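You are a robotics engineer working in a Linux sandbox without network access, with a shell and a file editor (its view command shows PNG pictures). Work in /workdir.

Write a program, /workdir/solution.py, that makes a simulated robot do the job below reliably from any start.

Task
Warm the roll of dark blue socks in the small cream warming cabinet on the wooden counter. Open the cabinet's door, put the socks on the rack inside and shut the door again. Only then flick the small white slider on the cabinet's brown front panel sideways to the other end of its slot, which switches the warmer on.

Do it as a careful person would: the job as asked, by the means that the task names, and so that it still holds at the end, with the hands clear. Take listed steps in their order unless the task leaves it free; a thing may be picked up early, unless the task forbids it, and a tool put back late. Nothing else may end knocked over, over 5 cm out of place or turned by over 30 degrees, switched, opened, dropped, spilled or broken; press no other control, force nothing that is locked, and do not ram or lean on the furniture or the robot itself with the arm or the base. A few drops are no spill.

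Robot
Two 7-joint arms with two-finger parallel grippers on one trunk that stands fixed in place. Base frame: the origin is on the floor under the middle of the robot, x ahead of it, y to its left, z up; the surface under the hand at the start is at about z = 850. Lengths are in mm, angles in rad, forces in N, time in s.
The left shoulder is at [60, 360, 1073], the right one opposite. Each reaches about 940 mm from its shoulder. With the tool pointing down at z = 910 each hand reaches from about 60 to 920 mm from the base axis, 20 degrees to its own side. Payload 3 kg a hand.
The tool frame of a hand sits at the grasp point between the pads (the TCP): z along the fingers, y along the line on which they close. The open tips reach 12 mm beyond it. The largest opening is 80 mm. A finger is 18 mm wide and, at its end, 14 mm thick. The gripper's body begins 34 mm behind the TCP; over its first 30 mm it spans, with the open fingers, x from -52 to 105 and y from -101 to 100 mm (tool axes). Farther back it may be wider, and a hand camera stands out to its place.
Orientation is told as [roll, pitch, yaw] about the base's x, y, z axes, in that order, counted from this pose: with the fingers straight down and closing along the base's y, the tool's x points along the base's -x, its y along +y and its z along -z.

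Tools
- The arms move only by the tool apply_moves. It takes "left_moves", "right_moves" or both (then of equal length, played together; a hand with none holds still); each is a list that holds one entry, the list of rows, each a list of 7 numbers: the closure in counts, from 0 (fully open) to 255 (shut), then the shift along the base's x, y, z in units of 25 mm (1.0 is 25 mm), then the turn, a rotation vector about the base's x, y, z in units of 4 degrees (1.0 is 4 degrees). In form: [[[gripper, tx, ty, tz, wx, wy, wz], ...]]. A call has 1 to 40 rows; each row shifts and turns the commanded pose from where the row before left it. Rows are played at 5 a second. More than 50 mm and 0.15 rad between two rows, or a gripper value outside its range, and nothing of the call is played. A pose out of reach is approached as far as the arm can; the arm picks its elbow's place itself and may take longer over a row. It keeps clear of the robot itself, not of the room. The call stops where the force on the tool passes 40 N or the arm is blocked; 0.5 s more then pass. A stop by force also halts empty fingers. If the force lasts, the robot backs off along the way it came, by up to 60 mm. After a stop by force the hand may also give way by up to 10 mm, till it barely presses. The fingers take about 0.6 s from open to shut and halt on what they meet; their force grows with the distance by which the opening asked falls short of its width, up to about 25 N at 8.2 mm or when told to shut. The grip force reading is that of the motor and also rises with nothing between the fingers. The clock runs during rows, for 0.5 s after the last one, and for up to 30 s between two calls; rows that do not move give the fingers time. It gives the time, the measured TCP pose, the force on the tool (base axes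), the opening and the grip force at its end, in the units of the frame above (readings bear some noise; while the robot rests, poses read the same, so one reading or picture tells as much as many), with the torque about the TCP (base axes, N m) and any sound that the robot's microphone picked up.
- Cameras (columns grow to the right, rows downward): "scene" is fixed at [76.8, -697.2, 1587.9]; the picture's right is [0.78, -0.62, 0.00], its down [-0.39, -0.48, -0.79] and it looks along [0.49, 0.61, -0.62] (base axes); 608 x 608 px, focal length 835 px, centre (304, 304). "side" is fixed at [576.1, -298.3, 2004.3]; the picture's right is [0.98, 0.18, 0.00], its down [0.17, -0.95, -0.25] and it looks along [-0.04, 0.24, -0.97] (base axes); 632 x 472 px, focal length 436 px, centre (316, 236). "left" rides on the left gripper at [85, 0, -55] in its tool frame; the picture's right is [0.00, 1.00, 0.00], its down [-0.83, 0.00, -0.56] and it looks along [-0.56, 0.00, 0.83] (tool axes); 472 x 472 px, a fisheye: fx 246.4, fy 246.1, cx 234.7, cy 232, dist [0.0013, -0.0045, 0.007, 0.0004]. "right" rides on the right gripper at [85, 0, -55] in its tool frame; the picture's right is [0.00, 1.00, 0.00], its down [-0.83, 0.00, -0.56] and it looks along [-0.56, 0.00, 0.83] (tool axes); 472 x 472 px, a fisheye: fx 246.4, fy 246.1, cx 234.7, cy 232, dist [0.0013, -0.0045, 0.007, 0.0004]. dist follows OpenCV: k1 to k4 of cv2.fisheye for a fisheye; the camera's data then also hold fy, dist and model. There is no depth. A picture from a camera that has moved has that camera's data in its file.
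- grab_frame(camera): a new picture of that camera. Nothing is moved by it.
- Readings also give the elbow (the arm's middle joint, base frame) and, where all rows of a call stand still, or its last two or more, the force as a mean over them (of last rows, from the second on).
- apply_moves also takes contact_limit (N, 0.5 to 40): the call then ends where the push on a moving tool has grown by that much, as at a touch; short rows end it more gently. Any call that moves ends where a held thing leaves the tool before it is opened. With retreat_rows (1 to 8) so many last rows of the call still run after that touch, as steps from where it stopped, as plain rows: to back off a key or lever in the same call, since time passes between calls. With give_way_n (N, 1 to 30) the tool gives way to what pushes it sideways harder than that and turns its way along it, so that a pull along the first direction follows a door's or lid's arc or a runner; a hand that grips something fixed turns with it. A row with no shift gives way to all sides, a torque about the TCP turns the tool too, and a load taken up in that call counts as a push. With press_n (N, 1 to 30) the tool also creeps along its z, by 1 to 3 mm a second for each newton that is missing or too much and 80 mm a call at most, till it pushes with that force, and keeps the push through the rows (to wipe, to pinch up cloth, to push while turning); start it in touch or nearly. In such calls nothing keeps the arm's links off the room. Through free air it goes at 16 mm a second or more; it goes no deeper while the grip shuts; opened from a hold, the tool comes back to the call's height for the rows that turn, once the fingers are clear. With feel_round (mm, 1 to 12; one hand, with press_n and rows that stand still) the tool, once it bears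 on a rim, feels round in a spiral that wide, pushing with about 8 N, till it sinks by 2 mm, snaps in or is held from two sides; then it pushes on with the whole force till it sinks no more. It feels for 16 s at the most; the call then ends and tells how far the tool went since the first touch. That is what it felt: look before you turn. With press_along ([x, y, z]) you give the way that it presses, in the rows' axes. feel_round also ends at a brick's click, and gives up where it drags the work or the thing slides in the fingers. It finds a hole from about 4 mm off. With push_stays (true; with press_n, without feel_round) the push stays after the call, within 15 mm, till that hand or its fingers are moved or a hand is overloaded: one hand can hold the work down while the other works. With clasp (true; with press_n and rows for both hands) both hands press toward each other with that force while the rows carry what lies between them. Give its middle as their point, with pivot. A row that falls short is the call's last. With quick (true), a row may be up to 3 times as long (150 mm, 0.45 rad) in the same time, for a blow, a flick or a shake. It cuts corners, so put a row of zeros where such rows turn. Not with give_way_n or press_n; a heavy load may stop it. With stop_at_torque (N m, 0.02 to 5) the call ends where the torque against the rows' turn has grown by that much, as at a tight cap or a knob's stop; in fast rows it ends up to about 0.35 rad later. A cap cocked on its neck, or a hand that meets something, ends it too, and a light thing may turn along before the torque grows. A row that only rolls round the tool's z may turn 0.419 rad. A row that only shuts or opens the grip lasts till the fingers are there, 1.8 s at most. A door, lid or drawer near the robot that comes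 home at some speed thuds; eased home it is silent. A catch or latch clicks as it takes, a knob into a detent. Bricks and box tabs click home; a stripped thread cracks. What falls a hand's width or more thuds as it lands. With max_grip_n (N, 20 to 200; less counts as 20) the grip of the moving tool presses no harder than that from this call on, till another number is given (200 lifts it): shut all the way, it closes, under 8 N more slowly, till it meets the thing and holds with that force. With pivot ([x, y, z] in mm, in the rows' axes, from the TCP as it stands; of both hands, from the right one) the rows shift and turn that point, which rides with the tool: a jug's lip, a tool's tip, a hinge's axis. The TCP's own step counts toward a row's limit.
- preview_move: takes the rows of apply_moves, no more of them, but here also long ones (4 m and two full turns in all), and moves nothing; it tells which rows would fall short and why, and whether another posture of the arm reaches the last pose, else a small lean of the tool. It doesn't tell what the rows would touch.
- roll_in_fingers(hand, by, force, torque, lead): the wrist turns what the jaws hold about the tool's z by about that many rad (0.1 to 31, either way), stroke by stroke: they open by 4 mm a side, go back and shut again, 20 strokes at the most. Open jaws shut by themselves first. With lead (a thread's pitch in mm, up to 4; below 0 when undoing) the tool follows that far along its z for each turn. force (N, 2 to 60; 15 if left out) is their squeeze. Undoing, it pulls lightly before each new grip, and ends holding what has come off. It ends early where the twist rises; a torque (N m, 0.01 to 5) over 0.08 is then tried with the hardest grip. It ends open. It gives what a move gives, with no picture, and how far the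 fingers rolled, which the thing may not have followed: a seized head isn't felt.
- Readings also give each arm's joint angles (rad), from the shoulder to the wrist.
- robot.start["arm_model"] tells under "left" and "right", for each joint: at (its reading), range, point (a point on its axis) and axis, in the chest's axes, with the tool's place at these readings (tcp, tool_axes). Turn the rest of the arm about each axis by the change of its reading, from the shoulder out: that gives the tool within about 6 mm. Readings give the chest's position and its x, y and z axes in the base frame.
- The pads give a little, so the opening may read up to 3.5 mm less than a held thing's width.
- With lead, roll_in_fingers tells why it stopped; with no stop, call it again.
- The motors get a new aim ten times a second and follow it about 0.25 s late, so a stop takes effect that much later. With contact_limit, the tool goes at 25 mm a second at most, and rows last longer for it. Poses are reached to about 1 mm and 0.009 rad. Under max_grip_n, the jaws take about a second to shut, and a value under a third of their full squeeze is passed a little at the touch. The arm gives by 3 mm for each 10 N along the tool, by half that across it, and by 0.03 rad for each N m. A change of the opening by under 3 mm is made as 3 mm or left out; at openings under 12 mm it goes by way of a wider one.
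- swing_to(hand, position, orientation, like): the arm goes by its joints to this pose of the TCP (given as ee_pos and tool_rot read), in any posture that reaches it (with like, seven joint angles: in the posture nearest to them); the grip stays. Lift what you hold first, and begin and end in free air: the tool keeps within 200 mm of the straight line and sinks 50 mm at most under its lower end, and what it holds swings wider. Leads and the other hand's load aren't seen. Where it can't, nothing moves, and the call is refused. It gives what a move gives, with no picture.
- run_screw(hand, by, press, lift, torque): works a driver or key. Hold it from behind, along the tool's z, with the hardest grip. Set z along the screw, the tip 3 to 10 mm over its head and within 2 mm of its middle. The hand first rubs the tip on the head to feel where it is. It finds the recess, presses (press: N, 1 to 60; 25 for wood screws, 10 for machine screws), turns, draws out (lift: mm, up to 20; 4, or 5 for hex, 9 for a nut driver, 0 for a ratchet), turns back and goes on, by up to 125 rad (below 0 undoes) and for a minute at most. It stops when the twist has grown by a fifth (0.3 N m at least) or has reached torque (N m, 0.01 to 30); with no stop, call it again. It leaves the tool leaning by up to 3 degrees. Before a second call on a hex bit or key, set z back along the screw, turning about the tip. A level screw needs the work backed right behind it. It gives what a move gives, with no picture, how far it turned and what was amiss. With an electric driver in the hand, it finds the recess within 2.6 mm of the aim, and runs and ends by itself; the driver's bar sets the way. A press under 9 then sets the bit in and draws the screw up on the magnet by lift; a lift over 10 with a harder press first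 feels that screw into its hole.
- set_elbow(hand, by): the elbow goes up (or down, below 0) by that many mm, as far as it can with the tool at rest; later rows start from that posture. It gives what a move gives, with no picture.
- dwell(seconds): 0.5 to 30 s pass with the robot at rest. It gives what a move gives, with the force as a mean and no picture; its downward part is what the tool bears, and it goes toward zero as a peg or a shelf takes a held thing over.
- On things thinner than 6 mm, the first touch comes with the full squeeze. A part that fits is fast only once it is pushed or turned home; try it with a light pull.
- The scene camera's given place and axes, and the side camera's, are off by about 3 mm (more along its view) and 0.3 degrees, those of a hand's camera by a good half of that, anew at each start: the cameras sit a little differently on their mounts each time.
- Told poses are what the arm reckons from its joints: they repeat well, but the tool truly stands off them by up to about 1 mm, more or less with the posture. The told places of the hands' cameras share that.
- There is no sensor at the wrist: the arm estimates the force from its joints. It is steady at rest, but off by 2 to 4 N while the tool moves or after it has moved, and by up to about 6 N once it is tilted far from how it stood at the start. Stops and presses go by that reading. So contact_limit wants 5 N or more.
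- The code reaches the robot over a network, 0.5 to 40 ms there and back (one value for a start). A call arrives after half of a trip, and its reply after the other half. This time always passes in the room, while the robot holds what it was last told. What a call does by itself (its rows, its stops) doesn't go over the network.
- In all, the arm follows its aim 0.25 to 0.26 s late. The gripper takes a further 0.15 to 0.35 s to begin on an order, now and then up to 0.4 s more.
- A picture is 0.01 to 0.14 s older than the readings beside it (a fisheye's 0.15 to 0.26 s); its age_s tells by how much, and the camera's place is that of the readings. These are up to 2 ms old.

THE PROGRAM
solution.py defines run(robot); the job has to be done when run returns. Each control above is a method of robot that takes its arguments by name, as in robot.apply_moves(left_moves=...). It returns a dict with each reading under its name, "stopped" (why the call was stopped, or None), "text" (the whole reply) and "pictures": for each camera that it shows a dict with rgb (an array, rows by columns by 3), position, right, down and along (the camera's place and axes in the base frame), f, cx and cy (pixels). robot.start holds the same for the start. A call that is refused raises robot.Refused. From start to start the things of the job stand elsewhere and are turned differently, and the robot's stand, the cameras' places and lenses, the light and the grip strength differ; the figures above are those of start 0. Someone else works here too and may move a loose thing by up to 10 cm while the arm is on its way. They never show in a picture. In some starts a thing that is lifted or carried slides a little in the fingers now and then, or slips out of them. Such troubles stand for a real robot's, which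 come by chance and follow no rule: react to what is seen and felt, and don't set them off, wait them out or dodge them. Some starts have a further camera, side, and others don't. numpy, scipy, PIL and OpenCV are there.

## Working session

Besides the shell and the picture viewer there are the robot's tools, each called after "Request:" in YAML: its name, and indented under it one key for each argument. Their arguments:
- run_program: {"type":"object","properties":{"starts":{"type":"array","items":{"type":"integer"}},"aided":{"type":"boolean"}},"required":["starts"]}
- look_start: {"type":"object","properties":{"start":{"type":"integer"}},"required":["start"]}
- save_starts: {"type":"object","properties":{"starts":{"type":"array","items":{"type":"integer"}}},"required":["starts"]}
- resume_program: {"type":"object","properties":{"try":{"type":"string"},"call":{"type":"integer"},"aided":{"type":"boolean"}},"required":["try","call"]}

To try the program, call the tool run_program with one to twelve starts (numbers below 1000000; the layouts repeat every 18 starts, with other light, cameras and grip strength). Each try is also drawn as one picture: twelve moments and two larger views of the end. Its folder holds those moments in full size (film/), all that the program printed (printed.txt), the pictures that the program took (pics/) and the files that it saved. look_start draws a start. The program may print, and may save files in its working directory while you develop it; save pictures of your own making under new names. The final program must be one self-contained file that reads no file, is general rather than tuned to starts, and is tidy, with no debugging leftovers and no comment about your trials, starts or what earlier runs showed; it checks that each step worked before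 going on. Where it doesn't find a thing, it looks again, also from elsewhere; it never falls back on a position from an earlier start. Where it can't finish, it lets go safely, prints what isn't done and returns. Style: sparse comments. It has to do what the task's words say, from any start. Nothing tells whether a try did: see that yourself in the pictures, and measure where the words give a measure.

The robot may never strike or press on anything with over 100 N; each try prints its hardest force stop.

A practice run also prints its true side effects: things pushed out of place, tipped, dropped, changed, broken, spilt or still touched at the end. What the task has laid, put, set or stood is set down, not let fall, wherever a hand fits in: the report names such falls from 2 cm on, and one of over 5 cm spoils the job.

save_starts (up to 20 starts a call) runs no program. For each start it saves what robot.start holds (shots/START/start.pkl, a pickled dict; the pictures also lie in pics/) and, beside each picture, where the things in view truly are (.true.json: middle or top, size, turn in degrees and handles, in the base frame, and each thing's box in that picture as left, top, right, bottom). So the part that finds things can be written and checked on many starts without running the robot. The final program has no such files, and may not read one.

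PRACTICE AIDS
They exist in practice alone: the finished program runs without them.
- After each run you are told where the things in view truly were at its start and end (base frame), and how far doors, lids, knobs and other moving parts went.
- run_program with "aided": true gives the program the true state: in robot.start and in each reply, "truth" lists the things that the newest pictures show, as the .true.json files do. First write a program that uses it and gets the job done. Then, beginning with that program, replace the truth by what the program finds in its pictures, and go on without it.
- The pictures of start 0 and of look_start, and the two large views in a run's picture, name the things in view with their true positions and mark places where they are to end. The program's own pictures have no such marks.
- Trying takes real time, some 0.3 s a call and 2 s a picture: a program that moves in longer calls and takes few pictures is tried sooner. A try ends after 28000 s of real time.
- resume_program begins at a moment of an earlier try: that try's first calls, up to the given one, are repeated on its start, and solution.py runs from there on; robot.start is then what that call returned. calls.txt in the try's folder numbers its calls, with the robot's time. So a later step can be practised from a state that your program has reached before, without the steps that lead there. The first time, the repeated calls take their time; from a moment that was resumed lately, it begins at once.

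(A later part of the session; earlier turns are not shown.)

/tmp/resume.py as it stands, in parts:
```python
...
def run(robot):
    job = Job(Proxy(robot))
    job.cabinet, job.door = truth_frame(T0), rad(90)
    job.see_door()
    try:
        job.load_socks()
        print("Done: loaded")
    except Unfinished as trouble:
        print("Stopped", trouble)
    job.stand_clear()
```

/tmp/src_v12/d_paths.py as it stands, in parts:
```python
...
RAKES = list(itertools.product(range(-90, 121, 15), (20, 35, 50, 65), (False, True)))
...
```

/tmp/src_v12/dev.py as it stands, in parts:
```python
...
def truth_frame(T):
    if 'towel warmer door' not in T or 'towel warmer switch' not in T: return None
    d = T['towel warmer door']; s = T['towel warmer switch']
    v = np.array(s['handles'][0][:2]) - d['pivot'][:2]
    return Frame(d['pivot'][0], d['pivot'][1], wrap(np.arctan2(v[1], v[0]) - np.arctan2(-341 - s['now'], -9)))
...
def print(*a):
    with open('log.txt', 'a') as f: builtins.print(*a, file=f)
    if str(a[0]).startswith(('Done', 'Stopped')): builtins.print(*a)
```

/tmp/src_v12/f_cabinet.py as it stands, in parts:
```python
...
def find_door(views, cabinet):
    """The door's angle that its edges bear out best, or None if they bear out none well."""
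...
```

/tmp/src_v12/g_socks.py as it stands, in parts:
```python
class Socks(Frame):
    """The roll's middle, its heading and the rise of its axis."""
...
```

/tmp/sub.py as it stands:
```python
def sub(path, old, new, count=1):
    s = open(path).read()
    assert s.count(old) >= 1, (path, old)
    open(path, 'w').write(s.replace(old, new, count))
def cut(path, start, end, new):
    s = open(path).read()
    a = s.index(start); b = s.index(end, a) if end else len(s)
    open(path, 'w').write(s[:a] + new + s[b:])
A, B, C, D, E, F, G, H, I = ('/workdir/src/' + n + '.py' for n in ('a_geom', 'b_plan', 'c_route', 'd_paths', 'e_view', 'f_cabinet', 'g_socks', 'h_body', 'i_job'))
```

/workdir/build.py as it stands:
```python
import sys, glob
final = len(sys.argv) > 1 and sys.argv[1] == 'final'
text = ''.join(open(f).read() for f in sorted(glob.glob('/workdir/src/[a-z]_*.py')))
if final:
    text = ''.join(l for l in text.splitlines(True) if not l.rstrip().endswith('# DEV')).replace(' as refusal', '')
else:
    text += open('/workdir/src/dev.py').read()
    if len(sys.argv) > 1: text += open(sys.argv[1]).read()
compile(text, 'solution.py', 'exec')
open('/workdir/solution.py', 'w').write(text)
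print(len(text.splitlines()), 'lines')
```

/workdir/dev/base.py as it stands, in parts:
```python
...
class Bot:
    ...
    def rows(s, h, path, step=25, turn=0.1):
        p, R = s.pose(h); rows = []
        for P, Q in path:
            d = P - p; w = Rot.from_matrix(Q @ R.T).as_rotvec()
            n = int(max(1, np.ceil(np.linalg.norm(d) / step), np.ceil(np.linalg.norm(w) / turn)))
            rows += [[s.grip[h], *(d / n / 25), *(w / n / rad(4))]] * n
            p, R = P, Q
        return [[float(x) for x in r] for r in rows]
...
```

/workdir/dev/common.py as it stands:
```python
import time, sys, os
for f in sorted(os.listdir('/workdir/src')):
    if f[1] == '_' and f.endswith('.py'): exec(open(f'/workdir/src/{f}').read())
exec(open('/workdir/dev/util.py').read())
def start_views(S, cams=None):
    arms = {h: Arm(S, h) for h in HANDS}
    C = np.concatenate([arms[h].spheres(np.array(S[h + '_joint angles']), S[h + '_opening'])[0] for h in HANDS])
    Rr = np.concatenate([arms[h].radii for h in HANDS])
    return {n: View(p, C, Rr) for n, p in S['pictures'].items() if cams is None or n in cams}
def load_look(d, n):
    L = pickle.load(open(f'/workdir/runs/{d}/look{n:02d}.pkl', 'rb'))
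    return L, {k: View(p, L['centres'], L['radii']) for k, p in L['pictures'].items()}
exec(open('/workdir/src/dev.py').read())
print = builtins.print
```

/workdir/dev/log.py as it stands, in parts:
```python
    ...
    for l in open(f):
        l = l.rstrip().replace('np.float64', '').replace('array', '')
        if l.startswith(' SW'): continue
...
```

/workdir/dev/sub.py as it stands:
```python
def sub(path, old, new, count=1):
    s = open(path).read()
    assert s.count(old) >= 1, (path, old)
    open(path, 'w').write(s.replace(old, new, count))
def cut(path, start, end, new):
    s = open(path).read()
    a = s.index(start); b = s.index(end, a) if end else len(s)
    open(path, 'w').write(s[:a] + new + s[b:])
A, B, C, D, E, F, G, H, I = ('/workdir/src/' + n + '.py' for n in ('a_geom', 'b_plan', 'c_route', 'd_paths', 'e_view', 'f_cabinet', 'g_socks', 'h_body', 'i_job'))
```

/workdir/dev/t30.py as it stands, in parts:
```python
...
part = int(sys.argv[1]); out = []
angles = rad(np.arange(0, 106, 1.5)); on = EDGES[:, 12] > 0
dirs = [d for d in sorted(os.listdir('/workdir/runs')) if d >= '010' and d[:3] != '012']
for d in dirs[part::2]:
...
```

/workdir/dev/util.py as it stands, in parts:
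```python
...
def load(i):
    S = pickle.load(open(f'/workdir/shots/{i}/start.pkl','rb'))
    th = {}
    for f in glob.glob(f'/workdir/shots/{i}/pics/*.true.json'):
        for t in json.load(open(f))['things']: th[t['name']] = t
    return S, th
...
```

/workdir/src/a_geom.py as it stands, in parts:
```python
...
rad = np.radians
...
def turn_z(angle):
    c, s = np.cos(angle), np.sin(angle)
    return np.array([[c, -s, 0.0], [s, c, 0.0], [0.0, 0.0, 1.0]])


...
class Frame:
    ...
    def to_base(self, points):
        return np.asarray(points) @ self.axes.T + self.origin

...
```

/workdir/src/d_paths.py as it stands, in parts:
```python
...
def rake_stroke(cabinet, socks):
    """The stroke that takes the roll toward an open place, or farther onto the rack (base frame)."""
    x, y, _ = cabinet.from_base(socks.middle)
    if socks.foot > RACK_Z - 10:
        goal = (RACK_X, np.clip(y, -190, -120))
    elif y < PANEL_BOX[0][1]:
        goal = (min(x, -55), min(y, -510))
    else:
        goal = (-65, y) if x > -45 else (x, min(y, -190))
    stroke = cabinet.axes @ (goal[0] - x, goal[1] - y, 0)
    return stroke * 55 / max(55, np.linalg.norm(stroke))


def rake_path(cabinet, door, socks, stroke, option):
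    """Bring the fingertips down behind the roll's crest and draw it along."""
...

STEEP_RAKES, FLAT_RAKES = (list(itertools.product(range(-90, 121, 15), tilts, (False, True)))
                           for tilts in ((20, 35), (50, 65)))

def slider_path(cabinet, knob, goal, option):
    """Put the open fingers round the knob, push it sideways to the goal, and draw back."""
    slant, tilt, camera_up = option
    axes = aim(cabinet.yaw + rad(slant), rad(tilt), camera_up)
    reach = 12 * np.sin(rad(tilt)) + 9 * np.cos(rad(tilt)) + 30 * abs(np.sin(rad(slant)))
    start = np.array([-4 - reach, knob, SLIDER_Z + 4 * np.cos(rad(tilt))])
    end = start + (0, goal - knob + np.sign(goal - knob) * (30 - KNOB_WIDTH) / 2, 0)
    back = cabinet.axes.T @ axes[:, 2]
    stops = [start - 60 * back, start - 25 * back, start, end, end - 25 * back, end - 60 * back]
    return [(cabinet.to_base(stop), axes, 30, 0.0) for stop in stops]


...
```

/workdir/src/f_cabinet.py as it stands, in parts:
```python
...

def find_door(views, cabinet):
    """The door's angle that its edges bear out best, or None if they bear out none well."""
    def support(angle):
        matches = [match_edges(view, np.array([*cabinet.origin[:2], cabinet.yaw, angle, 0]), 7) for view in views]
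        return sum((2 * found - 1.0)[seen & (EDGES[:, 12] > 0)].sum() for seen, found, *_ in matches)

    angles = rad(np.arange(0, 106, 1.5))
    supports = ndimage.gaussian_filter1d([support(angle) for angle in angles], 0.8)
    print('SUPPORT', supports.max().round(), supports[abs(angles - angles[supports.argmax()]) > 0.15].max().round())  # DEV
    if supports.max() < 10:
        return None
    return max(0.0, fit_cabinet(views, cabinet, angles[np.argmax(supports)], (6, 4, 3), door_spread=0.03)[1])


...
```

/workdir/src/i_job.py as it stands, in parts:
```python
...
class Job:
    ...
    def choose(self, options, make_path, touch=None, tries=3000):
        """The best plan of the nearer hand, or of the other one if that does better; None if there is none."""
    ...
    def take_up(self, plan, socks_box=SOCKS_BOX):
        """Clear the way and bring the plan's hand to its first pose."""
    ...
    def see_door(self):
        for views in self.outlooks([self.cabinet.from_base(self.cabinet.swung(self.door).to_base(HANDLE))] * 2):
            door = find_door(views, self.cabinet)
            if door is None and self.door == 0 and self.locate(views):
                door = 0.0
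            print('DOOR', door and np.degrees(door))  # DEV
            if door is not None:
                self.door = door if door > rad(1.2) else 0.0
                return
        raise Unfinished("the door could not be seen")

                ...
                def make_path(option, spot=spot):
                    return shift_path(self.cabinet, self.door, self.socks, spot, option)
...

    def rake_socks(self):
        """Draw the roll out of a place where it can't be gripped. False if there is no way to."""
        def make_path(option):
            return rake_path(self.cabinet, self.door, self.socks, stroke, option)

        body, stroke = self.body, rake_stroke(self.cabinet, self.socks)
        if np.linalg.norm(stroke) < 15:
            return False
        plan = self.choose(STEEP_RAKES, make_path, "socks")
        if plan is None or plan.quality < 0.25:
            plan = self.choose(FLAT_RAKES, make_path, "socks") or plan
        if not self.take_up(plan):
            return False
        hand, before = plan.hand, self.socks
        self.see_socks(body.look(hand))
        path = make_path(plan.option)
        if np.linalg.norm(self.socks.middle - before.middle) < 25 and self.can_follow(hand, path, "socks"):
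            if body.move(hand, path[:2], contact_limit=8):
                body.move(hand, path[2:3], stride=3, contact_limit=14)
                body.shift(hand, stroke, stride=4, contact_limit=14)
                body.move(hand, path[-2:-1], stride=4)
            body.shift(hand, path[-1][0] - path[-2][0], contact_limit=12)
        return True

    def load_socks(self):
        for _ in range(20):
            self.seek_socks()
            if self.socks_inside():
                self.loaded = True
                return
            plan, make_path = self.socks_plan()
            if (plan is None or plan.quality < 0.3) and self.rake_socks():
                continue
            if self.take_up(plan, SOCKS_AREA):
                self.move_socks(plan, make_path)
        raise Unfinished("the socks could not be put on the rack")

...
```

```bash
cd /workdir && cat > dev/t31.py <<'EOF'
import pickle, numpy as np
from scipy import ndimage
D = pickle.load(open('/tmp/doors0.pkl', 'rb')) + pickle.load(open('/tmp/doors1.pkl', 'rb'))
ang = np.arange(0, 106, 1.5)
groups = np.repeat(np.arange(5), (16, 12, 10, 12, 12))
print(len(D))
for side in (True, False):
  for miss, hw in ((1, 1), (2, 1), (3, 1), (1, 3), (2, 3), (2, 2)):
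    w = np.where(groups == 4, hw, 1); rows = []
    for d, n, door, R in D:
        M = np.array([m for k, m in R.items() if side or k != 'side'])
        seen, found = M[:, :, 0], M[:, :, 1]
        s = ndimage.gaussian_filter1d(((found * 1.0 - miss * (seen & ~found)) * w).sum((0, 2)), 0.8)
        k = s.argmax(); second = s[abs(ang - ang[k]) > 9].max()
        rows.append((abs(ang[k] - door) < 4, s[k], second, door, ang[k], d, n))
    bad = [r for r in rows if not r[0] and r[1] >= 10]
    shut = [r for r in rows if r[3] < 2]; opened = [r for r in rows if r[3] >= 2]
    print('side', side, 'miss', miss, 'handle', hw, 'wrong', len(bad), 'unseen shut', sum(r[1] < 10 for r in shut), '/', len(shut), 'unseen open', sum(r[1] < 10 for r in opened), '/', len(opened),
          'shut support pct', np.percentile([r[1] for r in shut], (0, 2, 10, 50)).round())
    print('     ', [(r[5], r[6], round(r[1]), round(r[2]), r[3], r[4]) for r in sorted(bad, key=lambda r: -r[1])[:4]])
EOF
python3 dev/t31.py | sed 's/np.float64//g'
```

```text
232
side True miss 1 handle 1 wrong 21 unseen shut 0 / 77 unseen open 3 / 155 shut support pct [ 77.  90. 109. 139.]
      [('019_start31', '05', 42, 16, 72.5, (0.0)), ('019_start31', '04', 41, 17, 72.5, (0.0)), ('019_start31', '08', 38, 17, 72.5, (0.0)), ('019_start31', '09', 38, 16, 72.5, (0.0))]
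side True miss 2 handle 1 wrong 0 unseen shut 0 / 77 unseen open 46 / 155 shut support pct [ 50.  77.  97. 126.]
      []
side True miss 3 handle 1 wrong 0 unseen shut 0 / 77 unseen open 88 / 155 shut support pct [ 19.  57.  85. 118.]
      []
side True miss 1 handle 3 wrong 13 unseen shut 0 / 77 unseen open 2 / 155 shut support pct [ 98. 117. 139. 189.]
      [('019_start31', '05', 36, 16, 72.5, (0.0)), ('019_start31', '04', 33, 17, 72.5, (0.0)), ('013_start22', '09', 32, 28, 90.4, (0.0)), ('019_start31', '08', 27, 17, 72.5, (0.0))]
side True miss 2 handle 3 wrong 0 unseen shut 0 / 77 unseen open 30 / 155 shut support pct [ 63.  98. 123. 167.]
      []
side True miss 2 handle 2 wrong 0 unseen shut 0 / 77 unseen open 35 / 155 shut support pct [ 56.  91. 112. 151.]
      []
side False miss 1 handle 1 wrong 22 unseen shut 0 / 77 unseen open 9 / 155 shut support pct [ 44.  53.  66. 101.]
      [('019_start31', '04', 39, 10, 72.5, (0.0)), ('019_start31', '05', 36, 10, 72.5, (0.0)), ('014_start31', '10', 35, 11, 72.5, (0.0)), ('019_start31', '09', 35, 10, 72.5, (0.0))]
side False miss 2 handle 1 wrong 17 unseen shut 0 / 77 unseen open 41 / 155 shut support pct [14. 41. 56. 96.]
      [('019_start31', '04', 24, 10, 72.5, (0.0)), ('014_start31', '10', 20, 10, 72.5, (0.0)), ('014_start31', '09', 19, 10, 72.5, (0.0)), ('019_start31', '05', 18, 10, 72.5, (0.0))]
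side False miss 3 handle 1 wrong 0 unseen shut 2 / 77 unseen open 105 / 155 shut support pct [-6. 15. 48. 87.]
      []
side False miss 1 handle 3 wrong 26 unseen shut 0 / 77 unseen open 5 / 155 shut support pct [ 66.  78.  94. 143.]
      [('019_start31', '04', 55, 10, 72.5, (0.0)), ('013_start20', '05', 51, 47, 77.5, (0.0)), ('019_start31', '05', 50, 10, 72.5, (0.0)), ('015_start31', '15', 49, 6, 90.3, (0.0))]
side False miss 2 handle 3 wrong 12 unseen shut 0 / 77 unseen open 31 / 155 shut support pct [ 23.  68.  79. 130.]
      [('019_start31', '04', 36, 10, 72.5, (0.0)), ('011_start10', '02', 34, -39, 90.0, (94.5)), ('019_start31', '05', 28, 10, 72.5, (0.0)), ('019_start31', '08', 25, 10, 72.5, (0.0))]
side False miss 2 handle 2 wrong 14 unseen shut 0 / 77 unseen open 39 / 155 shut support pct [ 19.  55.  69. 113.]
      [('019_start31', '04', 30, 10, 72.5, (0.0)), ('019_start31', '05', 23, 10, 72.5, (0.0)), ('011_start10', '02', 22, -33, 90.0, (94.5)), ('019_start31', '08', 21, 10, 72.5, (0.0))]
```

```bash
cd /workdir && python3 - <<'EOF'
exec(open('/workdir/dev/sub.py').read())
sub(F, '''def find_door(views, cabinet):
    """The door's angle that its edges bear out best, or None if they bear out none well."""
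''', '''def find_door(views, cabinet, felt):
    """The door's angle that its edges bear out best, or None if they bear out none well.

    Only angles near the one last felt are tried, since the rim of the open mouth looks much like a shut door.
    """
''')
sub(F, '''    angles = rad(np.arange(0, 106, 1.5))
''', '''    angles = np.arange(max(0, felt - rad(33)), min(rad(106), felt + rad(33)), rad(1.5))
''')
sub(I, "find_door(views, self.cabinet)", "find_door(views, self.cabinet, self.door)")
EOF
cat > dev/t32.py <<'EOF'
import pickle, numpy as np
from scipy import ndimage
D = pickle.load(open('/tmp/doors0.pkl', 'rb')) + pickle.load(open('/tmp/doors1.pkl', 'rb'))
ang = np.arange(0, 106, 1.5)
for side in (True, False):
  for off in (-20, 0, 20):
    rows = []
    for d, n, door, R in D:
        M = np.array([m for k, m in R.items() if side or k != 'side']); seen, found = M[:, :, 0], M[:, :, 1]
        s = ndimage.gaussian_filter1d((found * 1.0 - (seen & ~found)).sum((0, 2)), 0.8)
        s[abs(ang - max(0, door + off)) > 33] = -99
        k = s.argmax(); rows.append((abs(ang[k] - door) < 5, round(s[k]), door, ang[k], d, n))
    print(side, off, 'wrong', [r[1:] for r in rows if not r[0] and r[1] >= 10], 'unseen', sum(r[1] < 10 for r in rows), '/', len(rows))
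EOF
python3 dev/t32.py | sed 's/np.float64//g'; python3 dev/mkresume.py 31 && python3 build.py /tmp/resume.py
```

```text
True -20 wrong [] unseen 6 / 232
True 0 wrong [] unseen 6 / 232
True 20 wrong [] unseen 6 / 232
False -20 wrong [(14, 90.3, (96.0), '013_start23', '02')] unseen 10 / 232
False 0 wrong [(14, 90.3, (96.0), '013_start23', '02')] unseen 10 / 232
False 20 wrong [(14, 90.3, (96.0), '013_start23', '02')] unseen 10 / 232
1408 lines
```

Request:
resume_program:
  try: "runs/014_start31"
  call: 120
  aided: true

```text
start 31: the program ran to its end; ended at 520 s after 105 calls; force stops 0; side effects: none; picture: runs/020_start31/film.png
truly, at the start (base frame, mm): towel warmer door middle [393.0, 795.0, 971.0], turned to 0.0 degrees (shut 0.0, open 105.0); rolled socks middle [658.0, 450.0, 880.0], turned -54.0 degrees; towel warmer switch middle [514.0, 652.0, 960.0], slid to 0.0 (shut 0.0, open 14.0)
truly, at the end (base frame, mm): towel warmer door middle [214.0, 758.0, 971.0], turned to 72.5 degrees (shut 0.0, open 105.0); rolled socks middle [568.0, 589.0, 882.0], turned 2.0 degrees; towel warmer rack top [481.0, 884.0, 878.0], turned -45.0 degrees; towel warmer switch middle [514.0, 652.0, 960.0], slid to 0.0 (shut 0.0, open 14.0)
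truly, parts that move: towel warmer door turns from 0 (shut) to 105 (open) degrees: 0 at the start, 0 to 72.5 on the way, 72.5 at the end; towel warmer switch slides from 0 (shut) to 14 (open) mm: 0 at the start, 0 to 0 on the way, 0 at the end
Stopped the socks could not be put on the rack
```

```bash
cd /workdir && grep -v "^ SW\|swing\|^REST\|^ROUTE" runs/020_start31/log.txt | cut -c1-170 | head -24; cat > dev/t33.py <<'EOF'
# rake / grasp coverage for rolls that lie near the cabinet: layout, door, list of (u, v, heading)
exec(open('/workdir/dev/common.py').read())
import json
class Rb:
    class Refused(Exception): pass
def job_for(n, door):
    S = pickle.load(open(f'/workdir/shots/{n}/start.pkl', 'rb')); r = Rb(); r.start = S
    T = {}
    for f in glob.glob(f'/workdir/shots/{n}/**/*.true.json', recursive=True):
        j = json.load(open(f)); j = j if isinstance(j, list) else j.get('things', j)
        T.update({t['name']: t for t in j})
    job = Job(r); job.cabinet, job.door = truth_frame(T), rad(door)
    return job
EOF
```

```text
LOOK 1 () 282.2
SUPPORT 17.0 -9.0
DOOR 69.17869984706564
LOOK 2 () 284.5
SOCKS (array([ -12., -424.,  880.]), -45, 0) 0.99 err [ 1.8  5.3 -2. ] -2
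PLAN socks None
PLAN socks ('left', (0, 0, -92.0, -220, -155), 0.08, '[-1.52 -1.    1.48  2.9   2.3   0.27  2.01]')
PLAN socks None
PLAN socks None
PLAN socks None
PLAN socks None
PLAN socks None
LOOK 3 () 296.7
SOCKS (array([ -13., -424.,  880.]), -44, 0) 0.99 err [ 1.5  5.1 -2. ] -1
PLAN socks None
PLAN socks None
PLAN socks None
PLAN socks None
PLAN socks None
PLAN socks None
PLAN socks None
LOOK 4 () 308.0
SOCKS (array([ -12., -425.,  880.]), -46, 0) 1.0 err [ 2.3  5.2 -2. ] -3
PLAN socks None
```

```bash
cd /workdir && python3 - <<'EOF'
exec(open('/workdir/dev/sub.py').read())
cut(I, '    def rake_socks', '        hand, before = plan.hand, self.socks', '''    def rake_plan(self):
        """A plan to draw the roll toward an open place, as straight as there is room for, and its stroke."""
        straight = rake_stroke(self.cabinet, self.socks)
        for veer, rakes in itertools.product((0, 40, -40, 75, -75), RAKES) if np.linalg.norm(straight) > 15 else ():
            stroke = turn_z(rad(veer)) @ straight
            plan = self.choose(rakes, lambda option: rake_path(self.cabinet, self.door, self.socks, stroke, option),
                               "socks", 1500)
            if plan and plan.quality > 0.25:
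                return plan, stroke
        return None, None

    def rake_socks(self):
        """Draw the roll out of a place where it can't be gripped. False if there is no way to."""
        body, (plan, stroke) = self.body, self.rake_plan()
        if not self.take_up(plan):
            return False
''')
sub(I, "        path = make_path(plan.option)\n        if np.linalg.norm(self.socks.middle - before.middle) < 25", "        path = rake_path(self.cabinet, self.door, self.socks, stroke, plan.option)\n        if np.linalg.norm(self.socks.middle - before.middle) < 25")
cut(D, 'STEEP_RAKES, FLAT_RAKES', 'def slider_path', '''RAKES = [list(itertools.product(range(-90, 121, 15), tilts, (False, True))) for tilts in ((20, 35), (50, 65))]


''')
EOF
cat > dev/t34.py <<'EOF'
exec(open('/workdir/dev/t33.py').read())
_p = builtins.print
def print(*a): pass
for n in map(int, sys.argv[1:]):
    job = job_for(n, 90)
    for u, v, h in [(-12, -424, -45), (-12, -424, 0), (-30, -400, 90), (-30, -350, 90), (-46, -350, 0), (30, -418, 0), (90, -418, 0), (40, -435, 90),
                    (-15, -260, 90), (-15, -150, 90), (-15, -70, 90), (-30, -200, 45), (-30, -200, -45), (-60, -50, 0), (-150, -50, 0)]:
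        job.socks = Socks(*job.cabinet.to_base((u, v, 880)), job.cabinet.yaw + rad(h)); t = time.time()
        plan, stroke = job.rake_plan()
        _p(n, (u, v, h), plan and (plan.hand, plan.option, round(float(plan.quality), 2), (stroke @ job.cabinet.axes)[:2].round()), round(time.time() - t, 1), flush=True)
EOF
(OMP_NUM_THREADS=1 python3 dev/t34.py 13 8 > /tmp/a.txt & OMP_NUM_THREADS=1 python3 dev/t34.py 2 12 > /tmp/b.txt; wait); cat /tmp/a.txt /tmp/b.txt
```

```text
13 (-12, -424, -45) ('left', (30, 35, False), 0.39, array([ 13., -53.])) 1.6
13 (-12, -424, 0) ('left', (30, 35, False), 0.79, array([ 13., -53.])) 1.4
13 (-30, -400, 90) ('left', (0, 65, True), 0.48, array([-12., -54.])) 1.2
13 (-30, -350, 90) ('left', (15, 65, True), 0.57, array([-9., 34.])) 5.5
13 (-46, -350, 0) None 0.0
13 (30, -418, 0) ('left', (90, 35, False), 0.96, array([-55.,  -7.])) 2.0
13 (90, -418, 0) ('left', (75, 35, False), 1.0, array([-55.,   7.])) 2.0
13 (40, -435, 90) ('left', (90, 35, False), 0.87, array([-43., -34.])) 0.4
13 (-15, -260, 90) ('left', (-30, 35, False), 0.73, array([-50.,   0.])) 0.3
13 (-15, -150, 90) ('left', (0, 35, False), 1.0, array([-50.,   0.])) 0.4
13 (-15, -70, 90) ('left', (45, 65, True), 0.77, array([-50.,   0.])) 0.7
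13 (-30, -200, 45) ('left', (-15, 35, False), 0.97, array([-35.,  -0.])) 0.3
13 (-30, -200, -45) ('left', (-15, 35, False), 0.97, array([-35.,  -0.])) 0.4
13 (-60, -50, 0) ('left', (75, 65, True), 0.43, array([ 53., -14.])) 3.6
13 (-150, -50, 0) ('left', (90, 35, False), 0.78, array([ 53., -14.])) 4.7
8 (-12, -424, -45) ('left', (30, 35, False), 0.39, array([ 13., -53.])) 3.1
8 (-12, -424, 0) ('left', (30, 35, False), 0.79, array([ 13., -53.])) 1.7
8 (-30, -400, 90) ('left', (0, 65, True), 0.49, array([-12., -54.])) 1.6
8 (-30, -350, 90) ('right', (0, 65, True), 0.37, array([ -9., -34.])) 5.0
8 (-46, -350, 0) None 0.0
8 (30, -418, 0) ('left', (90, 35, False), 0.87, array([-55.,  -7.])) 2.5
8 (90, -418, 0) ('left', (60, 65, True), 0.91, array([-55.,   7.])) 3.2
8 (40, -435, 90) ('left', (90, 35, False), 0.87, array([-43., -34.])) 0.4
8 (-15, -260, 90) ('left', (-30, 35, False), 0.74, array([-50.,   0.])) 0.4
8 (-15, -150, 90) ('left', (-15, 35, False), 1.0, array([-50.,   0.])) 0.5
8 (-15, -70, 90) ('left', (45, 65, True), 0.77, array([-50.,   0.])) 1.0
8 (-30, -200, 45) ('left', (-15, 35, False), 0.97, array([-35.,   0.])) 0.5
8 (-30, -200, -45) ('left', (-15, 35, False), 0.97, array([-35.,   0.])) 0.5
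8 (-60, -50, 0) ('left', (75, 65, True), 0.43, array([ 53., -14.])) 4.3
8 (-150, -50, 0) ('left', (90, 35, False), 0.78, array([ 53., -14.])) 3.5
2 (-12, -424, -45) ('right', (30, 35, False), 0.39, array([ 13., -53.])) 1.7
2 (-12, -424, 0) ('right', (30, 35, False), 0.79, array([ 13., -53.])) 1.5
2 (-30, -400, 90) ('right', (0, 65, True), 0.52, array([-12., -54.])) 1.1
2 (-30, -350, 90) ('right', (-15, 65, True), 0.48, array([ -9., -34.])) 4.2
2 (-46, -350, 0) None 0.0
2 (30, -418, 0) ('right', (90, 35, False), 1.0, array([-55.,  -7.])) 2.5
2 (90, -418, 0) ('right', (75, 35, False), 1.0, array([-55.,   7.])) 2.5
2 (40, -435, 90) ('right', (90, 35, False), 0.87, array([-43., -34.])) 0.5
2 (-15, -260, 90) ('right', (-30, 35, False), 0.74, array([-50.,  -0.])) 0.4
2 (-15, -150, 90) ('right', (15, 35, False), 1.0, array([-50.,  -0.])) 0.5
2 (-15, -70, 90) ('right', (45, 65, True), 0.77, array([-50.,  -0.])) 0.9
2 (-30, -200, 45) ('right', (-15, 35, False), 0.97, array([-35.,   0.])) 0.5
2 (-30, -200, -45) ('right', (-15, 35, False), 0.97, array([-35.,   0.])) 0.5
2 (-60, -50, 0) ('right', (75, 65, True), 0.43, array([ 53., -14.])) 3.6
2 (-150, -50, 0) ('right', (90, 35, False), 0.78, array([ 53., -14.])) 3.5
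12 (-12, -424, -45) ('right', (30, 35, False), 0.39, array([ 13., -53.])) 2.0
12 (-12, -424, 0) ('right', (30, 35, False), 0.79, array([ 13., -53.])) 1.4
12 (-30, -400, 90) ('right', (0, 65, True), 0.52, array([-12., -54.])) 1.6
12 (-30, -350, 90) ('right', (-15, 65, True), 0.48, array([ -9., -34.])) 5.1
12 (-46, -350, 0) None 0.0
12 (30, -418, 0) ('right', (90, 35, False), 1.0, array([-55.,  -7.])) 2.5
12 (90, -418, 0) ('right', (75, 35, False), 0.3, array([-55.,   7.])) 2.5
12 (40, -435, 90) ('right', (90, 35, False), 0.87, array([-43., -34.])) 0.4
12 (-15, -260, 90) ('left', (-30, 35, False), 0.74, array([-50.,   0.])) 0.4
12 (-15, -150, 90) ('left', (0, 35, False), 1.0, array([-50.,   0.])) 0.4
12 (-15, -70, 90) ('left', (45, 65, True), 0.77, array([-50.,   0.])) 0.9
12 (-30, -200, 45) ('left', (-15, 35, False), 0.97, array([-35.,   0.])) 0.4
12 (-30, -200, -45) ('left', (-15, 35, False), 0.97, array([-35.,   0.])) 0.4
12 (-60, -50, 0) ('left', (75, 65, True), 0.43, array([ 53., -14.])) 5.4
12 (-150, -50, 0) ('left', (90, 35, False), 0.78, array([ 53., -14.])) 4.2
```

```bash
cd /workdir && sed -i 's/goal = (-65, y) if x > -45 else/goal = (-66, y) if x > -50 else/' src/d_paths.py && python3 dev/mkresume.py 31 && sed -i 's/    job.see_door()/    job.door = rad(72.5)/' /tmp/resume.py && python3 build.py /tmp/resume.py
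```

```text
1410 lines
```

Request:
resume_program:
  try: "runs/014_start31"
  call: 120
  aided: true

```text
start 31: the program ran to its end; ended at 574 s after 145 calls; force stops 0; side effects: none; picture: runs/021_start31/film.png
truly, at the start (base frame, mm): towel warmer door middle [393.0, 795.0, 971.0], turned to 0.0 degrees (shut 0.0, open 105.0); rolled socks middle [658.0, 450.0, 880.0], turned -54.0 degrees; towel warmer switch middle [514.0, 652.0, 960.0], slid to 0.0 (shut 0.0, open 14.0)
truly, at the end (base frame, mm): towel warmer door middle [214.0, 758.0, 971.0], turned to 72.5 degrees (shut 0.0, open 105.0); rolled socks middle [465.0, 868.0, 908.0], turned 47.0 degrees; towel warmer switch middle [514.0, 652.0, 960.0], slid to 0.0 (shut 0.0, open 14.0)
truly, parts that move: towel warmer door turns from 0 (shut) to 105 (open) degrees: 0 at the start, 0 to 72.5 on the way, 72.5 at the end; towel warmer switch slides from 0 (shut) to 14 (open) mm: 0 at the start, 0 to 0 on the way, 0 at the end; second linen door turns from 0 (shut) to 105 (open) degrees: 0 at the start, 0 to 0 on the way, 0 at the end
Done: loaded
```

```bash
cd /workdir && grep -v "^ SW\|swing\|^REST\|^ROUTE\|^LOOK\|PLAN socks None\|^FOLLOW\|^STILL" runs/021_start31/log.txt | cut -c1-150 | head -90
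```

```text
SOCKS (array([ -12., -424.,  880.]), -45, 0) 0.99 err [ 1.6  5.4 -2. ] -1
PLAN socks ('left', (0, -12, -92.0, -220, -155), 0.25, '[ 1.63  0.88 -1.74  2.86  2.43  0.18  1.78]')
PLAN socks ('left', (0, 24, -92.0, -220, -140), 0.09, '[-0.27 -0.27  0.11  2.75 -1.32  0.85 -0.87]')
PLAN socks ('left', (0, 24, -92.0, -220, -140), 0.1, '[-0.12  0.29  0.22  2.03 -0.8   1.48 -0.67]')
PLAN socks ('left', (30, 35, False), 0.43, '[ 0.17 -0.07 -0.57  2.46 -1.05  0.59  1.77]')
  l play3 t 295.9 [461.1, 278.7, 1218.9] F [-1.2, -0.1, -0.8] op 13.9 0.0  door 72.5 sw 0.0 socks [568.0, 589.0, 882.0] 2.0 132 
SOCKS (array([  -3., -420.,  880.]), 137, 0) 1.0 err [ 5.6 14.1 -1.8] 0
SOCKS (array([  -4., -420.,  880.]), -43, 0) 1.0 err [ 4.9 13.4 -1.8] 0
PLAN socks ('left', (0, 24, -92.0, -220, -140), 0.1, '[-0.64 -0.48 -0.09  2.91 -2.29  0.28 -0.72]')
PLAN socks ('left', (0, 24, -92.0, -220, -140), 0.09, '[-0.28 -0.27  0.12  2.75 -1.32  0.85 -0.87]')
PLAN socks ('left', (0, 24, -92.0, -220, -140), 0.1, '[-0.12  0.29  0.23  2.03 -0.8   1.48 -0.67]')
PLAN socks ('left', (90, 35, False), 0.72, '[ 0.78  1.23 -1.49  1.72  0.63  1.4   1.54]')
SOCKS (array([ -10., -415.,  880.]), -44, 0) 1.0 err [-2.9 13.4 -1.8] -1
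  l play4 t 329.0 [581.1, 629.1, 933.5] F [0.9, -1.2, 2.7] op 13.9 0.1  door 72.5 sw 0.0 socks [568.0, 589.0, 882.0] 2.0 132 
  l play11 t 331.2 [580.7, 629.1, 918.7] F [0.1, -0.1, 1.5] op 13.9 0.0  door 72.5 sw 0.0 socks [568.0, 589.0, 882.0] 2.0 132 ["stopped in row 8 (left
  l play14 t 334.5 [557.8, 579.4, 919.2] F [-1.4, 2.4, 2.6] op 13.9 0.1  door 72.5 sw 0.0 socks [565.0, 547.0, 882.0] 27.0 132 
  l play4 t 335.8 [555.9, 580.8, 932.9] F [-1.5, 1.4, 0.0] op 13.9 0.0  door 72.5 sw 0.0 socks [565.0, 547.0, 882.0] 27.0 132 
  l play3 t 338.6 [573.2, 562.0, 984.4] F [-2.2, 1.7, 1.8] op 13.9 0.1  door 72.5 sw 0.0 socks [565.0, 547.0, 882.0] 27.0 132 
SOCKS (array([ -44., -442.,  880.]), -18, 0) 1.0 err [-1.1 13.8 -1.8] 0
PLAN socks ('left', (0, -12, -92.0, -220, -155), 0.25, '[ 1.58  1.28 -1.59  2.74  2.29  0.72  1.97]')
PLAN socks ('left', (0, -12, -92.0, -220, -155), 0.25, '[ 1.62  0.98 -1.67  2.9   2.32  0.25  1.98]')
PLAN socks ('left', (0, 24, -92.0, -220, -140), 0.07, '[-0.22 -0.27  0.06  2.75 -1.33  0.86 -0.87]')
PLAN socks ('left', (0, 24, -92.0, -220, -140), 0.05, '[-0.06  0.28  0.17  2.03 -0.79  1.47 -0.67]')
PLAN socks ('left', (75, 35, False), 1.0, '[ 1.12  1.14 -1.54  2.1   0.58  1.15  1.37]')
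SOCKS (array([ -42., -442.,  880.]), -18, 0) 1.0 err [ 1.4 14.1 -1.8] 0
  l play4 t 356.1 [546.7, 577.7, 931.7] F [-2.1, 1.4, 2.0] op 13.9 0.0  door 72.5 sw 0.0 socks [565.0, 547.0, 882.0] 27.0 132 
  l play11 t 358.9 [546.6, 578.0, 903.8] F [-2.7, 2.3, 5.6] op 13.9 0.1  door 72.5 sw 0.0 socks [564.0, 548.0, 881.0] 27.0 134 
  l play14 t 362.2 [578.5, 532.4, 903.5] F [-2.3, 3.2, 3.2] op 13.9 0.1  door 72.5 sw 0.0 socks [597.0, 504.0, 880.0] 30.0 129 
  l play8 t 364.4 [578.2, 532.2, 932.6] F [-1.4, 1.2, -0.2] op 13.9 0.0  door 72.5 sw 0.0 socks [596.0, 506.0, 882.0] 30.0 132 
  l play3 t 367.2 [591.5, 510.4, 984.4] F [-2.0, 1.3, 0.2] op 13.9 0.0  door 72.5 sw 0.0 socks [596.0, 506.0, 882.0] 30.0 132 
SOCKS (array([ -49., -493.,  880.]), -14, 0) 1.0 err [ 1.3 13.7 -1.8] 1
PLAN socks ('left', (0, -12, -92.0, -220, -155), 0.25, '[ 1.6   1.02 -1.52  2.59  2.26  0.36  1.98]')
PLAN socks ('left', (0, -12, -92.0, -220, -155), 0.25, '[ 1.62  0.98 -1.68  2.9   2.32  0.25  1.98]')
PLAN socks ('left', (75, 20, False), 1.0, '[ 1.08  1.27 -1.64  2.    0.94  1.38  1.21]')
SOCKS (array([ -50., -495.,  880.]), -15, 0) 1.0 err [ 1.1 11.8 -1.9] 0
  l play4 t 385.0 [581.9, 534.0, 931.9] F [-1.9, 0.8, 1.2] op 13.9 0.1  door 72.5 sw 0.0 socks [596.0, 506.0, 882.0] 30.0 132 
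  l play11 t 387.8 [582.0, 533.8, 902.7] F [-1.3, 0.4, 2.1] op 13.9 0.0  door 72.5 sw 0.0 socks [599.0, 500.0, 882.0] 30.0 132 
  l play5 t 389.3 [590.4, 518.4, 902.8] F [-2.0, 1.2, 0.9] op 13.9 0.1  door 72.5 sw 0.0 socks [608.0, 485.0, 882.0] 31.0 132 
  l play8 t 391.4 [590.2, 518.3, 932.9] F [-1.2, 1.0, 0.7] op 13.9 0.1  door 72.5 sw 0.0 socks [608.0, 485.0, 882.0] 31.0 132 
  l play3 t 394.3 [598.1, 504.9, 990.5] F [-1.7, 0.8, -0.5] op 13.9 0.1  door 72.5 sw 0.0 socks [608.0, 485.0, 882.0] 31.0 132 
SOCKS (array([ -56., -519.,  880.]), -14, 0) 1.0 err [ 1.6 11.7 -1.9] 0
PLAN socks ('left', (0, -12, -92.0, -220, -155), 0.25, '[ 1.61  0.96 -1.49  2.54  2.25  0.26  1.98]')
PLAN socks ('left', (0, -12, -92.0, -220, -155), 0.25, '[ 1.62  0.97 -1.68  2.89  2.33  0.24  1.96]')
PLAN socks ('left', (0, 24, -92.0, -220, -140), 0.1, '[-0.12  0.29  0.22  2.03 -0.8   1.48 -0.67]')
  l play3 t 407.3 [598.2, 504.9, 990.3] F [-1.6, 0.9, -0.6] op 79.6 0.1  door 72.5 sw 0.0 socks [608.0, 485.0, 882.0] 31.0 132 
SOCKS (array([ -57., -521.,  880.]), -7, 0) 0.97 err [ 1.7  9.2 -2. ] 7
SOCKS (array([ -58., -526.,  880.]), -15, 0) 0.96 err [ 2.   4.6 -2. ] -1
PLAN socks ('left', (0, -12, -72.0, -220, -155), 0.23, '[ 1.57  0.78 -1.48  2.48  2.42  0.14  1.67]')
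PLAN socks ('left', (0, -12, -72.0, -220, -155), 0.25, '[ 1.62  0.97 -1.68  2.9   2.33  0.25  1.96]')
PLAN socks ('left', (0, -12, -72.0, -220, -155), 0.09, '[ 1.26  0.73 -1.3   2.32  2.72 -0.52  1.84]')
PLAN socks ('left', (0, 24, -92.0, -220, -140), 0.09, '[-0.11  0.29  0.21  2.03 -0.8   1.48 -0.67]')
SOCKS (array([ -56., -522.,  880.]), -23, 0) 0.96 err [ 2.2  8.6 -2. ] -9
  l play5 t 442.6 [557.5, 469.1, 939.1] F [-0.9, -0.2, 0.2] op 79.6 0.0  door 72.5 sw 0.0 socks [608.0, 485.0, 882.0] 31.0 132 
SOCKS (array([ -58., -526.,  880.]), -15, 0) 0.95 err [ 1.3  4.6 -2. ] -1
  l play6 t 447.4 [586.2, 473.3, 884.1] F [-1.0, 0.1, 1.4] op 79.6 0.1  door 72.5 sw 0.0 socks [608.0, 485.0, 882.0] 31.0 132 
  l play3 t 450.8 [586.1, 473.1, 883.8] F [-0.8, 0.3, 1.6] op 40.1 22.7  door 72.5 sw 0.0 socks [609.0, 487.0, 882.0] 30.0 133 
  l play4 t 452.1 [586.0, 473.4, 923.7] F [-2.8, 0.0, -0.5] op 39.8 21.9  door 72.5 sw 0.0 socks [609.0, 487.0, 922.0] 30.0 133 
  l play39 t 456.7 [518.6, 519.9, 924.7] F [-1.9, 0.5, 1.4] op 0.0 20.9  door 72.5 sw 0.0 socks [548.0, 531.0, 880.0] 33.0 160 ['stopped in row 14 (le
BACK OUT False 9
  l play3 t 458.6 [518.4, 520.1, 925.0] F [-2.4, 0.4, 0.9] op 79.9 0.0  door 72.5 sw 0.0 socks [549.0, 530.0, 880.0] 33.0 157 
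  l play4 t 462.0 [490.6, 503.2, 988.8] F [-0.5, -0.9, 0.3] op 79.9 0.2  door 72.5 sw 0.0 socks [549.0, 530.0, 880.0] 33.0 157 
SOCKS (array([ -68., -449.,  880.]), -11, 0) 0.99 err [ 1.2  7.2 -0.1] 1
PLAN socks ('left', (0, -12, -92.0, -220, -155), 0.25, '[ 1.66  0.84 -1.61  2.65  2.41  0.23  1.71]')
PLAN socks ('left', (0, -12, -72.0, -220, -155), 0.25, '[ 1.63  0.87 -1.75  2.86  2.45  0.17  1.75]')
PLAN socks ('left', (0, -12, -72.0, -220, -155), 0.1, '[ 1.26  0.73 -1.3   2.32  2.73 -0.52  1.83]')
PLAN socks ('left', (30, 35, False), 1.0, '[ 1.46  1.12 -1.61  2.51  0.99  0.66  0.47]')
  l play3 t 476.5 [490.7, 503.3, 988.8] F [-0.5, -1.0, 0.4] op 13.9 0.1  door 72.5 sw 0.0 socks [549.0, 530.0, 880.0] 33.0 157 
SOCKS (array([ -65., -447.,  880.]), -11, 0) 1.0 err [ 3.5 10.   0. ] 1
  l play4 t 485.1 [528.6, 556.7, 932.3] F [-2.8, -0.1, 0.8] op 13.9 0.0  door 72.5 sw 0.0 socks [549.0, 530.0, 880.0] 33.0 157 
  l play11 t 487.5 [528.6, 557.9, 917.3] F [-3.0, 2.6, 1.8] op 13.6 0.0  door 72.5 sw 0.0 socks [550.0, 527.0, 878.0] 33.0 155 ["stopped in row 9 (lef
  l play14 t 490.8 [568.5, 517.5, 916.9] F [-1.9, 0.7, 3.8] op 13.6 0.1  door 72.5 sw 0.0 socks [580.0, 485.0, 879.0] 18.0 157 
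  l play4 t 492.1 [568.8, 515.7, 931.9] F [-1.7, 0.7, 2.0] op 13.9 0.2  door 72.5 sw 0.0 socks [580.0, 485.0, 880.0] 18.0 157 
  l play3 t 495.0 [562.8, 491.5, 983.5] F [-1.2, 0.1, 1.5] op 13.9 0.0  door 72.5 sw 0.0 socks [580.0, 485.0, 880.0] 18.0 157 
SOCKS (array([ -74., -502.,  880.]), -29, 0) 1.0 err [ 3.1 10.4  0.1] -2
PLAN socks ('left', (0, -12, -92.0, -220, -155), 0.25, '[ 1.68  0.95 -1.67  2.71  2.33  0.58  1.61]')
PLAN socks ('left', (0, -12, -92.0, -220, -155), 0.25, '[ 1.63  0.89 -1.73  2.87  2.41  0.19  1.81]')
PLAN socks ('left', (0, 24, -92.0, -220, -140), 0.1, '[-0.12  0.29  0.23  2.03 -0.8   1.48 -0.67]')
  l play3 t 509.1 [562.7, 491.4, 983.5] F [-1.5, 0.0, 1.5] op 79.9 0.0  door 72.5 sw 0.0 socks [580.0, 485.0, 880.0] 18.0 157 
SOCKS (array([ -76., -502.,  880.]), -28, 0) 1.0 err [ 1.8  9.  -0. ] -1
  l play4 t 518.8 [527.6, 474.7, 938.1] F [-2.0, 1.1, 1.4] op 79.9 0.1  door 72.5 sw 0.0 socks [580.0, 485.0, 880.0] 18.0 157 
SOCKS (array([ -76., -501.,  880.]), -24, 0) 1.0 err [ 0.5 10.2 -0.1] 3
  l play5 t 523.5 [553.4, 481.9, 883.3] F [-1.9, 1.3, 3.3] op 79.9 0.0  door 72.5 sw 0.0 socks [580.0, 486.0, 880.0] 18.0 157 
  l play3 t 526.6 [553.3, 481.9, 883.3] F [-1.8, 1.2, 2.7] op 42.8 24.2  door 72.5 sw 0.0 socks [581.0, 493.0, 881.0] 21.0 164 
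  l play5 t 528.6 [553.6, 482.5, 923.3] F [-1.8, 0.2, 2.5] op 41.5 21.7  door 72.5 sw 0.0 socks [582.0, 493.0, 919.0] 21.0 164 
  l play34 t 537.1 [345.3, 663.0, 922.7] F [-1.4, -0.2, 0.6] op 41.5 22.0  door 72.5 sw 0.0 socks [370.0, 680.0, 919.0] 33.0 164 
  l play14 t 547.8 [441.8, 852.7, 923.1] F [-1.6, 1.4, -0.7] op 41.1 24.1  door 72.5 sw 0.0 socks [466.0, 869.0, 909.0] 33.0 165 
  l play4 t 549.9 [442.0, 852.2, 923.1] F [-0.8, 1.8, -0.3] op 41.1 23.2  door 72.5 sw 0.0 socks [466.0, 869.0, 909.0] 33.0 165 ["stopped in row 3 (le
  l play3 t 551.4 [441.9, 852.2, 923.1] F [-1.2, 1.8, -0.5] op 79.9 0.3  door 72.5 sw 0.0 socks [463.0, 873.0, 908.0] 34.0 177 
  l play15 t 560.7 [347.2, 663.7, 922.7] F [-2.7, 0.9, 2.2] op 79.9 0.1  door 72.5 sw 0.0 socks [465.0, 868.0, 908.0] 47.0 180 
SOCKS (array([ 103., -151.,  908.]), 5, 0) 1.0 err [-7.7  7.2 -0. ] 3
```

```bash
cd /workdir && sed -i 's/if (plan is None or plan.quality < 0.3) and self.rake_socks/if (plan is None or plan.quality < 0.2) and self.rake_socks/' src/i_job.py && python3 build.py final && awk 'length > 120 {print FILENAME": "FNR": "length}' solution.py; grep -n "DEV\|print(\|truth\|trace\|report\|keep_look\|pickle\|open(" solution.py; python3 - <<'EOF'
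import ast, collections
src = open('/workdir/solution.py').read(); t = ast.parse(src)
loads = collections.Counter(n.id for n in ast.walk(t) if isinstance(n, ast.Name) and isinstance(n.ctx, ast.Load))
attrs = collections.Counter(n.attr for n in ast.walk(t) if isinstance(n, ast.Attribute) and isinstance(n.ctx, ast.Load))
for n in ast.walk(t):
    if isinstance(n, (ast.FunctionDef, ast.ClassDef)) and not loads[n.name] and not attrs[n.name] and not n.name.startswith('__'): print('unused def', n.name)
    if isinstance(n, ast.Attribute) and isinstance(n.ctx, ast.Store) and not attrs[n.attr]: print('unused attr', n.attr)
for n in t.body:
    if isinstance(n, ast.Assign):
        for m in ast.walk(n):
            if isinstance(m, ast.Name) and isinstance(m.ctx, ast.Store) and not loads[m.id]: print('unused const', m.id)
for f in ast.walk(t):
    if isinstance(f, ast.FunctionDef):
        st = {n.id for n in ast.walk(f) if isinstance(n, ast.Name) and isinstance(n.ctx, ast.Store)} | {a.arg for a in f.args.args}
        ld = {n.id for n in ast.walk(f) if isinstance(n, ast.Name) and isinstance(n.ctx, ast.Load)}
        u = st - ld - {'_', 'self'}
        if u: print('unused local', f.name, u)
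import builtins
defined = {n.id for n in ast.walk(t) if isinstance(n, ast.Name) and isinstance(n.ctx, ast.Store)} | {n.name for n in ast.walk(t) if isinstance(n, (ast.FunctionDef, ast.ClassDef))} | {a.arg for a in ast.walk(t) if isinstance(a, ast.arg)} | {a.asname or a.name for a in ast.walk(t) if isinstance(a, ast.alias)} | {h.name for h in ast.walk(t) if isinstance(h, ast.ExceptHandler)}
print('undefined', set(loads) - defined - set(dir(builtins)))
EOF
OMP_NUM_THREADS=1 python3 dev/smoke.py
```

```text
1327 lines
1324:        print("Done: the socks are on the rack, the door is shut and the warmer is on.")
1326:        print(f"Stopped: {trouble}. Not done: {', '.join(name for name, _ in steps)}.")
unused def run
undefined set()
Stopped: the door could not be opened. Not done: open the door, put the socks on the rack, shut the door, switch the warmer on.
```

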